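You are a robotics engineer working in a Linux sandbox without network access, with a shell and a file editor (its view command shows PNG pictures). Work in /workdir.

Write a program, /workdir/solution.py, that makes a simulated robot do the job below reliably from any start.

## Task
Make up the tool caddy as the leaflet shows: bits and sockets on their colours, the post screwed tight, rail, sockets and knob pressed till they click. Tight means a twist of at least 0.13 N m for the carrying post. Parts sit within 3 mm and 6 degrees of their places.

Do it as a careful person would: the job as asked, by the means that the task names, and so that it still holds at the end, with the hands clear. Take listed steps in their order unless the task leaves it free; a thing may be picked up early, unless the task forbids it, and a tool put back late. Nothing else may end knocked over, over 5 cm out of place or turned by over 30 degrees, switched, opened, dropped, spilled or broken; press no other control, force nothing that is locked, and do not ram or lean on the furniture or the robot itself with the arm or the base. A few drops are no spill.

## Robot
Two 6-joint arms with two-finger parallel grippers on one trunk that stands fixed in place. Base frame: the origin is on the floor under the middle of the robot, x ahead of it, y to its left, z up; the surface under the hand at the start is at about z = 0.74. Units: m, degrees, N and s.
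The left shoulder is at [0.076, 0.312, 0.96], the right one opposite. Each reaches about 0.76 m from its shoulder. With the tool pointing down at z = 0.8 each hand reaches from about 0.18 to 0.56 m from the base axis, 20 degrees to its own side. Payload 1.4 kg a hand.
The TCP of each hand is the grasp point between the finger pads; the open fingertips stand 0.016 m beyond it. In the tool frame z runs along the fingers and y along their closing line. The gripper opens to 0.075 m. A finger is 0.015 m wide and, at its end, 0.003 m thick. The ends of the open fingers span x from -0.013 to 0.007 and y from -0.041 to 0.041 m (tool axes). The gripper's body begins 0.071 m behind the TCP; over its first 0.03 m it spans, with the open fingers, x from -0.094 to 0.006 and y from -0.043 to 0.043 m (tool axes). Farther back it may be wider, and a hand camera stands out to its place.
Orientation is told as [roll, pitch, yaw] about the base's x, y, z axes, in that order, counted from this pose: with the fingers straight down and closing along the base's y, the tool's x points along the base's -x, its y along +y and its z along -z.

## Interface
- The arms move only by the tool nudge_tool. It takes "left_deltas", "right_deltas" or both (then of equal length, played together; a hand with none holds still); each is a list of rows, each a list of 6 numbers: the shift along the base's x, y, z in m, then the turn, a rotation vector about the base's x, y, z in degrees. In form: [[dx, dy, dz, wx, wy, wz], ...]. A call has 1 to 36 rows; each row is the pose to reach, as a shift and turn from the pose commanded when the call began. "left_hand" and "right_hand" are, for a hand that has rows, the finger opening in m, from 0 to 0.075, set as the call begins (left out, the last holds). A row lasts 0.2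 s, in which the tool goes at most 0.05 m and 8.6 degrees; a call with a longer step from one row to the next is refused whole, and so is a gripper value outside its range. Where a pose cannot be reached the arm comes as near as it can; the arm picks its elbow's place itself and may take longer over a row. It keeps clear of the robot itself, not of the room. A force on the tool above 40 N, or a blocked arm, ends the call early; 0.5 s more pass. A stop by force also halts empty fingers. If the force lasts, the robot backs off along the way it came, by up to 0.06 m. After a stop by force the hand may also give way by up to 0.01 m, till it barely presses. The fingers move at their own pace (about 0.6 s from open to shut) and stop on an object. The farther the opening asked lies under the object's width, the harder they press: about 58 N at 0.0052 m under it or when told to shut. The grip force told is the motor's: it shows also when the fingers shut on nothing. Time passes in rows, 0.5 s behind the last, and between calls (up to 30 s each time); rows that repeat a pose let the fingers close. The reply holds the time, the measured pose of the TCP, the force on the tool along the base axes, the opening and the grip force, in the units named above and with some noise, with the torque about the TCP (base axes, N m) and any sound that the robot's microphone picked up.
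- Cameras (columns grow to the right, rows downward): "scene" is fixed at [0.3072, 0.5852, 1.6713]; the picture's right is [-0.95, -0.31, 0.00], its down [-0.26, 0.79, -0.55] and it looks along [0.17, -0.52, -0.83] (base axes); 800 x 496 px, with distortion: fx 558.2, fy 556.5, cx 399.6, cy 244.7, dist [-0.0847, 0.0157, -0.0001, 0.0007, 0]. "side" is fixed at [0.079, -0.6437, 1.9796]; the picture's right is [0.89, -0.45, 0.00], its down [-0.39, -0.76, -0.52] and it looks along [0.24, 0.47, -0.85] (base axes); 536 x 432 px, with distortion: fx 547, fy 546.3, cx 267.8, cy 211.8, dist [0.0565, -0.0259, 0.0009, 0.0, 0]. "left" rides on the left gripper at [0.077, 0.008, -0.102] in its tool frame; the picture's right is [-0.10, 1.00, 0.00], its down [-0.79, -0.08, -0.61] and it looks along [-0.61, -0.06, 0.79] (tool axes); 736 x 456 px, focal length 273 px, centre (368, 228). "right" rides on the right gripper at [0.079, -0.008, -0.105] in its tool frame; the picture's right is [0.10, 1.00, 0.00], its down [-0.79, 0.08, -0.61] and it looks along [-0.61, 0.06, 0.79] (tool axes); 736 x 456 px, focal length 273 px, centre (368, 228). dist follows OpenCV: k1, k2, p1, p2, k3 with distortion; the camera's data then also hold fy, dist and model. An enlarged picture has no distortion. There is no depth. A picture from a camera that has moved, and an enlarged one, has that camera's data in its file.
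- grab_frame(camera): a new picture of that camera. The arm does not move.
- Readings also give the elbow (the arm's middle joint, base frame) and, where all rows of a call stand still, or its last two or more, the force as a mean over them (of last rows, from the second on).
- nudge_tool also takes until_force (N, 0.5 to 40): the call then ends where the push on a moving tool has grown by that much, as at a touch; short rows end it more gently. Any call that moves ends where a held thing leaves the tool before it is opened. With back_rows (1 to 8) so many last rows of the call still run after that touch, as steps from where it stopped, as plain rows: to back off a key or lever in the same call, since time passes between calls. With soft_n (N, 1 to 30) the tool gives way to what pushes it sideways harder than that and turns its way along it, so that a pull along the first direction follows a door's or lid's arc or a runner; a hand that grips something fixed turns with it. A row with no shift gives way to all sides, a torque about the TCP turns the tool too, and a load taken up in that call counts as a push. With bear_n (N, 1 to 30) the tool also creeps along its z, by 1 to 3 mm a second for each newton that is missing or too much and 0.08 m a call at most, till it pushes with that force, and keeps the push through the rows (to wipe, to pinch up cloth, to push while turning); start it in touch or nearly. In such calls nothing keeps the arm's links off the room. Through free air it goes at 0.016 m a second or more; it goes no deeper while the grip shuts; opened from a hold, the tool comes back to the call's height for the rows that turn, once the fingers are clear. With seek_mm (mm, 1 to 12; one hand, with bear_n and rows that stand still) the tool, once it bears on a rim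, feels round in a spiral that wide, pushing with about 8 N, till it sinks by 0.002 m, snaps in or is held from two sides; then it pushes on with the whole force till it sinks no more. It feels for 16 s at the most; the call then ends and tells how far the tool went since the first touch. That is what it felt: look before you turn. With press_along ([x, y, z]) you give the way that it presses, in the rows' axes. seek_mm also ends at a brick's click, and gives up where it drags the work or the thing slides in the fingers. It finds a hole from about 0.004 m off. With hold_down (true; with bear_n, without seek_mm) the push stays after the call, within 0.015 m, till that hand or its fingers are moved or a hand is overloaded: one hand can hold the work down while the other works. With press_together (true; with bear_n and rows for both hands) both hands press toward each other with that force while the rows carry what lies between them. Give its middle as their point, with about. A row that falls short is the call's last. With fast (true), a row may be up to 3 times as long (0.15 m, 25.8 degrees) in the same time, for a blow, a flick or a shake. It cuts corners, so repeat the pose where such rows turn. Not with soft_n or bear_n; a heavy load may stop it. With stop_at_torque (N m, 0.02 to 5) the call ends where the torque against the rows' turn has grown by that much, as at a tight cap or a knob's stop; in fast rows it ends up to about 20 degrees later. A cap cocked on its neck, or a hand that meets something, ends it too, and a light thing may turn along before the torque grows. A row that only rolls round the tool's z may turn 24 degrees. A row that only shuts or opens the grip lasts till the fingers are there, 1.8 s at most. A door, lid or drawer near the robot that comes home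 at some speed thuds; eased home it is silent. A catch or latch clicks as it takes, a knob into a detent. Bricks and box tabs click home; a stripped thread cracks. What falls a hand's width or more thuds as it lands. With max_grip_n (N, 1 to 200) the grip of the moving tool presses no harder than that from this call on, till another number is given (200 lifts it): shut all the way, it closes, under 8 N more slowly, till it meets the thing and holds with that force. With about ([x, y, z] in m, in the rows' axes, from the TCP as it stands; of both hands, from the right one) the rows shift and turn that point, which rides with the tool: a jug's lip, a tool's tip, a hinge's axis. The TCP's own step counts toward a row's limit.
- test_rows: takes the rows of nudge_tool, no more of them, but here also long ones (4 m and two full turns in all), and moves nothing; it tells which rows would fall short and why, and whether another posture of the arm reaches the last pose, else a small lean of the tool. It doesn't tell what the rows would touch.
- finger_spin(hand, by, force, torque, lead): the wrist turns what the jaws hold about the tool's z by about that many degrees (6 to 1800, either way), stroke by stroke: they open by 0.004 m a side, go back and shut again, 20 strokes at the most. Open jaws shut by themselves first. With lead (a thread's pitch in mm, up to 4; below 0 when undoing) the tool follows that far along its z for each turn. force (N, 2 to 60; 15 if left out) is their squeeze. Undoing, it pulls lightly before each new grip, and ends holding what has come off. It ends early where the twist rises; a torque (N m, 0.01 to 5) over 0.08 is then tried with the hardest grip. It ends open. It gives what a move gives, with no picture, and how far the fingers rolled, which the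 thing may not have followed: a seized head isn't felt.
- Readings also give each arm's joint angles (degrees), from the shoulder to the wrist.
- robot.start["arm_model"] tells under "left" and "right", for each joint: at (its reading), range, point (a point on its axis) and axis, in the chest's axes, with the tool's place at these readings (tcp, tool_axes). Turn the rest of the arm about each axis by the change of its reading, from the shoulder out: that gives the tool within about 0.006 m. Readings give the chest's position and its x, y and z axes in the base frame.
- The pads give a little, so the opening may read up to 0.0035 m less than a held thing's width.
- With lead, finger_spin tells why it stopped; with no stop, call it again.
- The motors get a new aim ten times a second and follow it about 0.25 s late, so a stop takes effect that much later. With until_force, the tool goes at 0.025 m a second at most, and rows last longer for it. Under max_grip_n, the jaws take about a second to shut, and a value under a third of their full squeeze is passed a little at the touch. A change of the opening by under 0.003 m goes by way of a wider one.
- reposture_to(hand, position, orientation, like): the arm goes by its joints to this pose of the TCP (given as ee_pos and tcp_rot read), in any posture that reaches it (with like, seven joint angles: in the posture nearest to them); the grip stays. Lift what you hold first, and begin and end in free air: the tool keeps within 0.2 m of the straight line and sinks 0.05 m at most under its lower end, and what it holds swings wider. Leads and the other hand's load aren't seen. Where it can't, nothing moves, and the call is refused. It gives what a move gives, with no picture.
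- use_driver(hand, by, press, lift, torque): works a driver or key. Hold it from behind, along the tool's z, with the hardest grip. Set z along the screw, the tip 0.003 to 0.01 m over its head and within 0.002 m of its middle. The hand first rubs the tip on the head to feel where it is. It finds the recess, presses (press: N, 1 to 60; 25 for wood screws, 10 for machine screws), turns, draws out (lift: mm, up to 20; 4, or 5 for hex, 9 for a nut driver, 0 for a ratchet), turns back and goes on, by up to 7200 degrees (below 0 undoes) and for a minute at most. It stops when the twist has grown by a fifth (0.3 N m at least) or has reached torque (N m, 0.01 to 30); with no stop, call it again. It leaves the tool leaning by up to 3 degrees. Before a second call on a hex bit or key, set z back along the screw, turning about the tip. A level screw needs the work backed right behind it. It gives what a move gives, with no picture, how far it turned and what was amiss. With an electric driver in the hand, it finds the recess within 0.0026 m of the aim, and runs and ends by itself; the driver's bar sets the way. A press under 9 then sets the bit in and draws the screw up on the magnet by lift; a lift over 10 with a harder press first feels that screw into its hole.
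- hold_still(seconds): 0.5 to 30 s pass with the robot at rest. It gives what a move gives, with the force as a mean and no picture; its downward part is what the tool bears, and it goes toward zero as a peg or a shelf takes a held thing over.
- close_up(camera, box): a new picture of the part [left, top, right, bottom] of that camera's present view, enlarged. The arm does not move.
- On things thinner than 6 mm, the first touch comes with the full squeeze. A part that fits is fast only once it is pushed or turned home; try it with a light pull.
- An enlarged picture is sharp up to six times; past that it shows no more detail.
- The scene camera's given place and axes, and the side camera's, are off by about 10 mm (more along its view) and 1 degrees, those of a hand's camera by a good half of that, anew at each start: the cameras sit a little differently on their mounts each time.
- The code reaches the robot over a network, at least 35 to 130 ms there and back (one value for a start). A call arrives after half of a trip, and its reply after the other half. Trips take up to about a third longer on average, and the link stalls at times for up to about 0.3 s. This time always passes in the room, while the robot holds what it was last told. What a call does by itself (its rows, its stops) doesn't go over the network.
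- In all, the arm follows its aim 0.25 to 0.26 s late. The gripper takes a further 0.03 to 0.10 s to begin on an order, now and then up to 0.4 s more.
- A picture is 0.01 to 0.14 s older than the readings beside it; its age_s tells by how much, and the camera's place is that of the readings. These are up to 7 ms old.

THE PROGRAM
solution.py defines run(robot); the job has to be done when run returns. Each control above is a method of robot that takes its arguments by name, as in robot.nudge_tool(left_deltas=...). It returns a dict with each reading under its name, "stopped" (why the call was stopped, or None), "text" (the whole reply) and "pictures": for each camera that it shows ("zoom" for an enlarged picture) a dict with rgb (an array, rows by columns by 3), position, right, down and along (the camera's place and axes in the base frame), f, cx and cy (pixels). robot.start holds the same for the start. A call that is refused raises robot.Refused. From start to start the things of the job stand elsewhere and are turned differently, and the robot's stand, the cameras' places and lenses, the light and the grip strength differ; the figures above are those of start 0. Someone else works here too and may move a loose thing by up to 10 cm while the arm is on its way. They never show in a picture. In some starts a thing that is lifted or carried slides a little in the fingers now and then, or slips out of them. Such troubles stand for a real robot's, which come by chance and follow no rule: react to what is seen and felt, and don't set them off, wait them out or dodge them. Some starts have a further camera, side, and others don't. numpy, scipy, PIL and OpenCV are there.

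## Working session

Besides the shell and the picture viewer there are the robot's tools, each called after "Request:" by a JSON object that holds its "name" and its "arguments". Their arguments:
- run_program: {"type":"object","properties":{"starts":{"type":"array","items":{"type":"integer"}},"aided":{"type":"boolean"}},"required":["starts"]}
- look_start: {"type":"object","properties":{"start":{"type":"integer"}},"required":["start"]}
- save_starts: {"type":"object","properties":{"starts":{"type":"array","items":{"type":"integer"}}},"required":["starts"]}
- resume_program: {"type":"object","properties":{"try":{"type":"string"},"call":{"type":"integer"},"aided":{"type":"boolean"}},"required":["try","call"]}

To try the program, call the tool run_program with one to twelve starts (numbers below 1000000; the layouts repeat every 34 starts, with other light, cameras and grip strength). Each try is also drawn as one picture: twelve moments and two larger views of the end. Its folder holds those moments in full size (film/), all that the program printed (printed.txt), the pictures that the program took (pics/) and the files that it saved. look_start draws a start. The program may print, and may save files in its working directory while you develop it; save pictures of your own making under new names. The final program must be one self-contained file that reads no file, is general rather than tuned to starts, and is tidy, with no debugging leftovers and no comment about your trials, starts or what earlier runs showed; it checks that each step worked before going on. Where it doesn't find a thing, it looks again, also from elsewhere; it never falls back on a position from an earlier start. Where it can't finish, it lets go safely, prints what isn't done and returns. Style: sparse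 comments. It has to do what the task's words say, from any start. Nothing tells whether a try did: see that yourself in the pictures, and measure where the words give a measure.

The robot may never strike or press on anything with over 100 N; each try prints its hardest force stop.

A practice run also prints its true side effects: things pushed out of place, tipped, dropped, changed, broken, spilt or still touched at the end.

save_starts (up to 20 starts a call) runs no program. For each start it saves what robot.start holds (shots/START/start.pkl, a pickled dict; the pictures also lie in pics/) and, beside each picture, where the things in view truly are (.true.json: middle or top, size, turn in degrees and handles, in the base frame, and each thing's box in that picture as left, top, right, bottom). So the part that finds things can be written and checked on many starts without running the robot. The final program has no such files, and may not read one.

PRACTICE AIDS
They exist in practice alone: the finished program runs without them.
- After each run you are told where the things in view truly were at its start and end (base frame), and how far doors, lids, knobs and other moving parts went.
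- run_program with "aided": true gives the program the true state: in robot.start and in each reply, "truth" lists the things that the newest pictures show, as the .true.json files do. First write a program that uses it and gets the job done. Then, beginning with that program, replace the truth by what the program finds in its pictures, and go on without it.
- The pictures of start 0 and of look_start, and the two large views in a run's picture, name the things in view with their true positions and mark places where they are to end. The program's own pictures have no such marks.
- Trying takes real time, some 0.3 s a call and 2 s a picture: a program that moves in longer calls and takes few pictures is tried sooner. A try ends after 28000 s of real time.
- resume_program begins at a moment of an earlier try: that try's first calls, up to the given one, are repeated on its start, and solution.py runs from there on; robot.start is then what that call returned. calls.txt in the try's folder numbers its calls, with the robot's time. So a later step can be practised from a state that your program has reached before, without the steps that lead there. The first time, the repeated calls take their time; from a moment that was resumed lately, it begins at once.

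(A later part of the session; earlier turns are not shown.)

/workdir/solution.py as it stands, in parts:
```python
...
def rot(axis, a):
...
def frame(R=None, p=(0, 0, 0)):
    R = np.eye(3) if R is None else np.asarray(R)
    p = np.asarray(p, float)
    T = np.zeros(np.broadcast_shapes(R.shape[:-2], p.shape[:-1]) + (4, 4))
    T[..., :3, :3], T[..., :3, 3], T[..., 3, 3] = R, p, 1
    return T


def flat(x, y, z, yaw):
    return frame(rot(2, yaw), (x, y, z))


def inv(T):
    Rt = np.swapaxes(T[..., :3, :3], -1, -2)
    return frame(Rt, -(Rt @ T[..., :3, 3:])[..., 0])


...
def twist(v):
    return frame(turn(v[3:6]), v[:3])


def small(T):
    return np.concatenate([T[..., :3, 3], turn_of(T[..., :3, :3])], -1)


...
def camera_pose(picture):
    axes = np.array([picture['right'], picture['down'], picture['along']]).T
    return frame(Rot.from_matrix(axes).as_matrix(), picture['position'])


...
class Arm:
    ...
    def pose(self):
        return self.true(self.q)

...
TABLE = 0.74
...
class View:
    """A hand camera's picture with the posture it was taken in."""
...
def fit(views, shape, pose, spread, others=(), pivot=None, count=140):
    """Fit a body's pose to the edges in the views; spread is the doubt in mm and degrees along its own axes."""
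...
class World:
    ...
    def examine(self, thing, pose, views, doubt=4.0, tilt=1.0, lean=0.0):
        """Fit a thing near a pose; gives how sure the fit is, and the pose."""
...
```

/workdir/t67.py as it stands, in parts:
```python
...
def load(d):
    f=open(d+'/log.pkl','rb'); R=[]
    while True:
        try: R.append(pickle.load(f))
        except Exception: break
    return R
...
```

```bash
cd /workdir; cat > t82.py <<'EOF'
import sys, glob, os, json, numpy as np
from PIL import Image
from solution import *
np.set_printoptions(suppress=True,precision=1)
num=lambda f:int(os.path.basename(f).split('_')[0])
def mk(f):
    j=json.load(open(f[:-4]+'.json')); v=View.__new__(View)
    v.image=cv2.GaussianBlur(np.array(Image.open(f).convert('RGB')),(0,0),.7)
    v.f,v.centre=j['f'],np.array([j['cx'],j['cy']]); v.size=np.array(v.image.shape[1::-1]); v.pose=camera_pose(j); v.own=[]; v.blobs={}
    v.clear=np.ones(v.image.shape[:2],np.uint8); cv2.fillConvexPoly(v.clear,np.array([(368,265),(240,456),(500,456)]),0); return v
for s,b in ((216,(.412,.048,-92)),(215,(.431,-.103,-90)),(214,(.421,.055,-92)),(213,(.384,-.092,-16)),(211,(.429,-.081,-91)),(207,(.462,-.056,175))):
    W=World(); W.base.pose=flat(b[0],b[1],TABLE,np.radians(b[2]))
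    for t in W.parts: t.pose=W.base.pose@t.seat; t.fitted=True
    F=sorted(glob.glob(f'runs/057_start{s}/pics/*.png'),key=num); V=[]
    for f in F[-4:]:
        v=mk(f); best=None
        for k in range(14):
            d=np.random.default_rng(k).normal(size=3)*.04*(k>0)
            g=v.pose@twist(np.r_[0,0,0,d])@inv(v.pose)@W.base.pose
            r=fit([v],W.base.shape,g,[6,6,6,3,3,2],[(t.shape,g@t.seat) for t in W.parts],None,200)
            if best is None or r.support>best.support: best=r
        if best.support>.7: v.pose=W.base.pose@inv(best.pose)@v.pose; V.append(v)
    seat=W.base.pose@W.driver.seat
    for name,st in (('seat',seat),('rival',seat@frame(rot(1,np.radians(-4)),(0,0,.005)))):
        sure,p=W.examine(W.driver,st,V,2,1.5); o=small(inv(seat)@p); print(s,len(V),name,'%.2f'%sure,o[:3]*1e3,np.degrees(o[3:]),flush=True)
EOF
timeout 150 python3 t82.py
```

```text
216 4 seat 0.48 [0.2 0.2 5. ] [-0.6 -2.9  0.4]
216 4 rival 0.49 [0.2 0.2 5. ] [-0.7 -3.1  0.3]
215 4 seat 0.75 [ 0.6 -0.3  0.4] [-0.5 -0.   0.2]
215 4 rival 0.75 [ 0.6 -0.4  0.5] [-0.4 -0.1  0.2]
214 4 seat 0.69 [-0.5 -1.6  0.4] [ 0.2 -0.3 -0. ]
214 4 rival 0.69 [-0.5 -1.6  0.5] [ 0.2 -0.4 -0.1]
213 4 seat 0.69 [-1.4 -0.9  0.3] [-0.3 -0.3  0.4]
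213 4 rival 0.64 [-1.1 -0.8  1.4] [-0.5 -1.5  0.4]
211 4 seat 0.75 [-1.8 -0.   0.1] [-0.7  0.3  0.3]
211 4 rival 0.75 [-1.8 -0.1  0.3] [-0.7  0.2  0.2]
207 4 seat 0.57 [ 0.6  0.4 -1. ] [-0.  -0.1  0.3]
207 4 rival 0.53 [ 1.6  0.1 -0.5] [ 0.1 -3.3 -0.5]
```

```bash
cd /workdir; python3 - <<'EOF'
import glob, os
from PIL import Image, ImageDraw
num=lambda f:int(os.path.basename(f).split('_')[0])
M=Image.new('RGB',(1760,819))
for r,s in enumerate((206,212,214)):
    for i,f in enumerate(sorted(glob.glob(f'runs/057_start{s}/pics/*.png'), key=num)[-4:]):
        im=Image.open(f).convert('RGB').resize((440,273),Image.LANCZOS); ImageDraw.Draw(im).text((4,4),str(s),fill='yellow'); M.paste(im,(i*440,r*273))
M.save('o.png')
EOF
cmp solution.py runs/057_start216/solution.py && echo "same file as tested"; grep -n "^import\|^from" solution.py
```

```text
same file as tested
2:import copy
4:import cv2
5:import numpy as np
6:from scipy.optimize import linear_sum_assignment
7:from scipy.spatial import ConvexHull
8:from scipy.spatial.transform import Rotation as Rot
```

View /workdir/o.png

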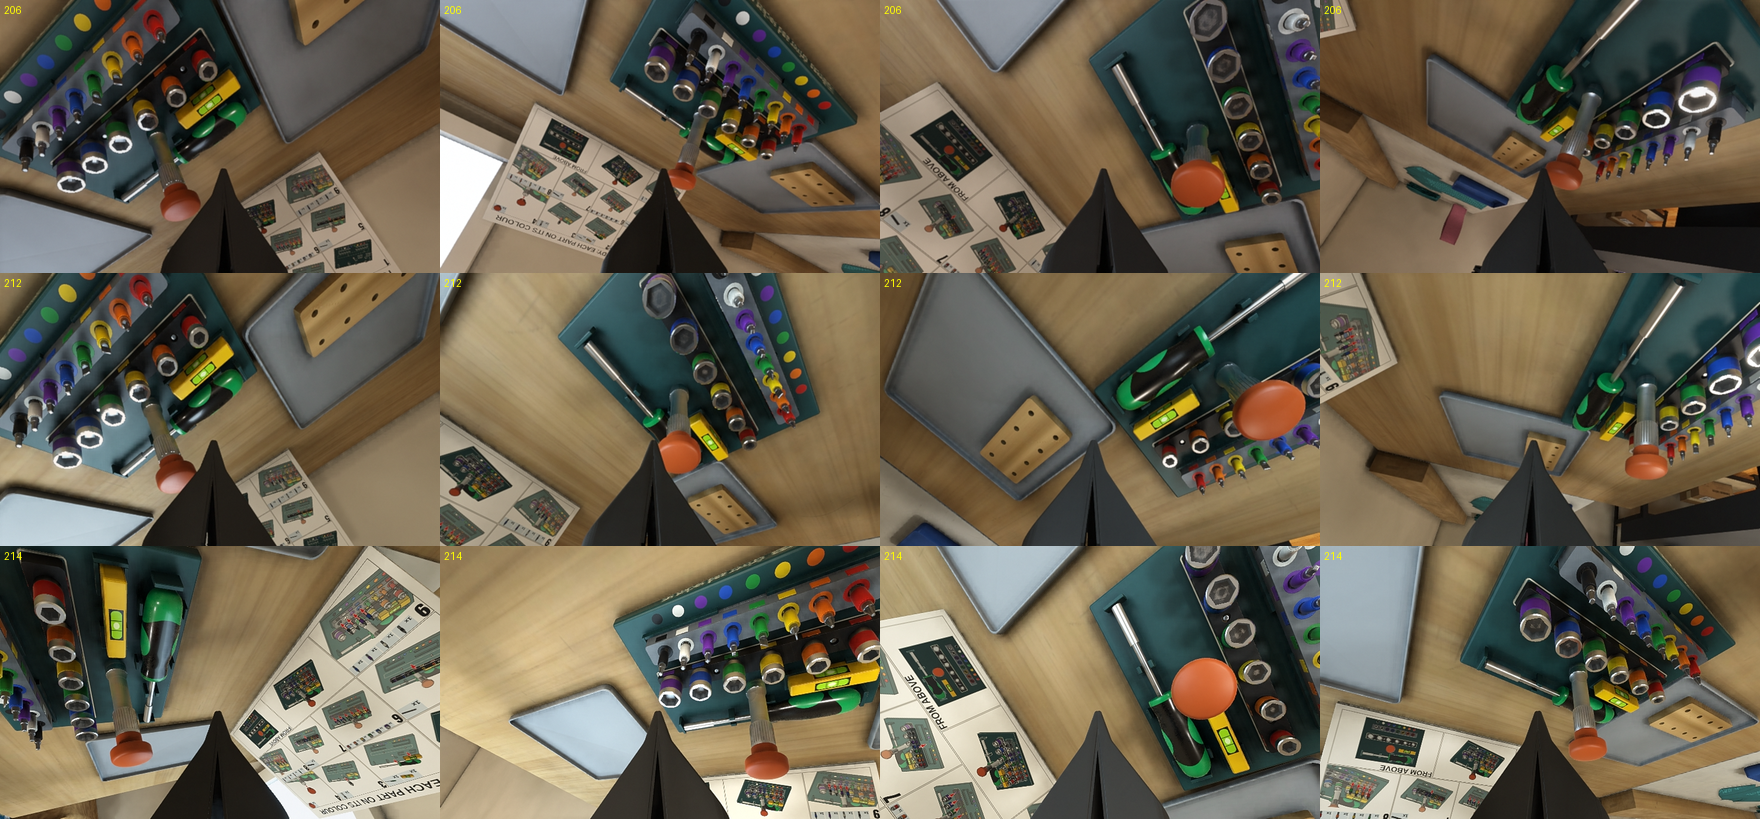

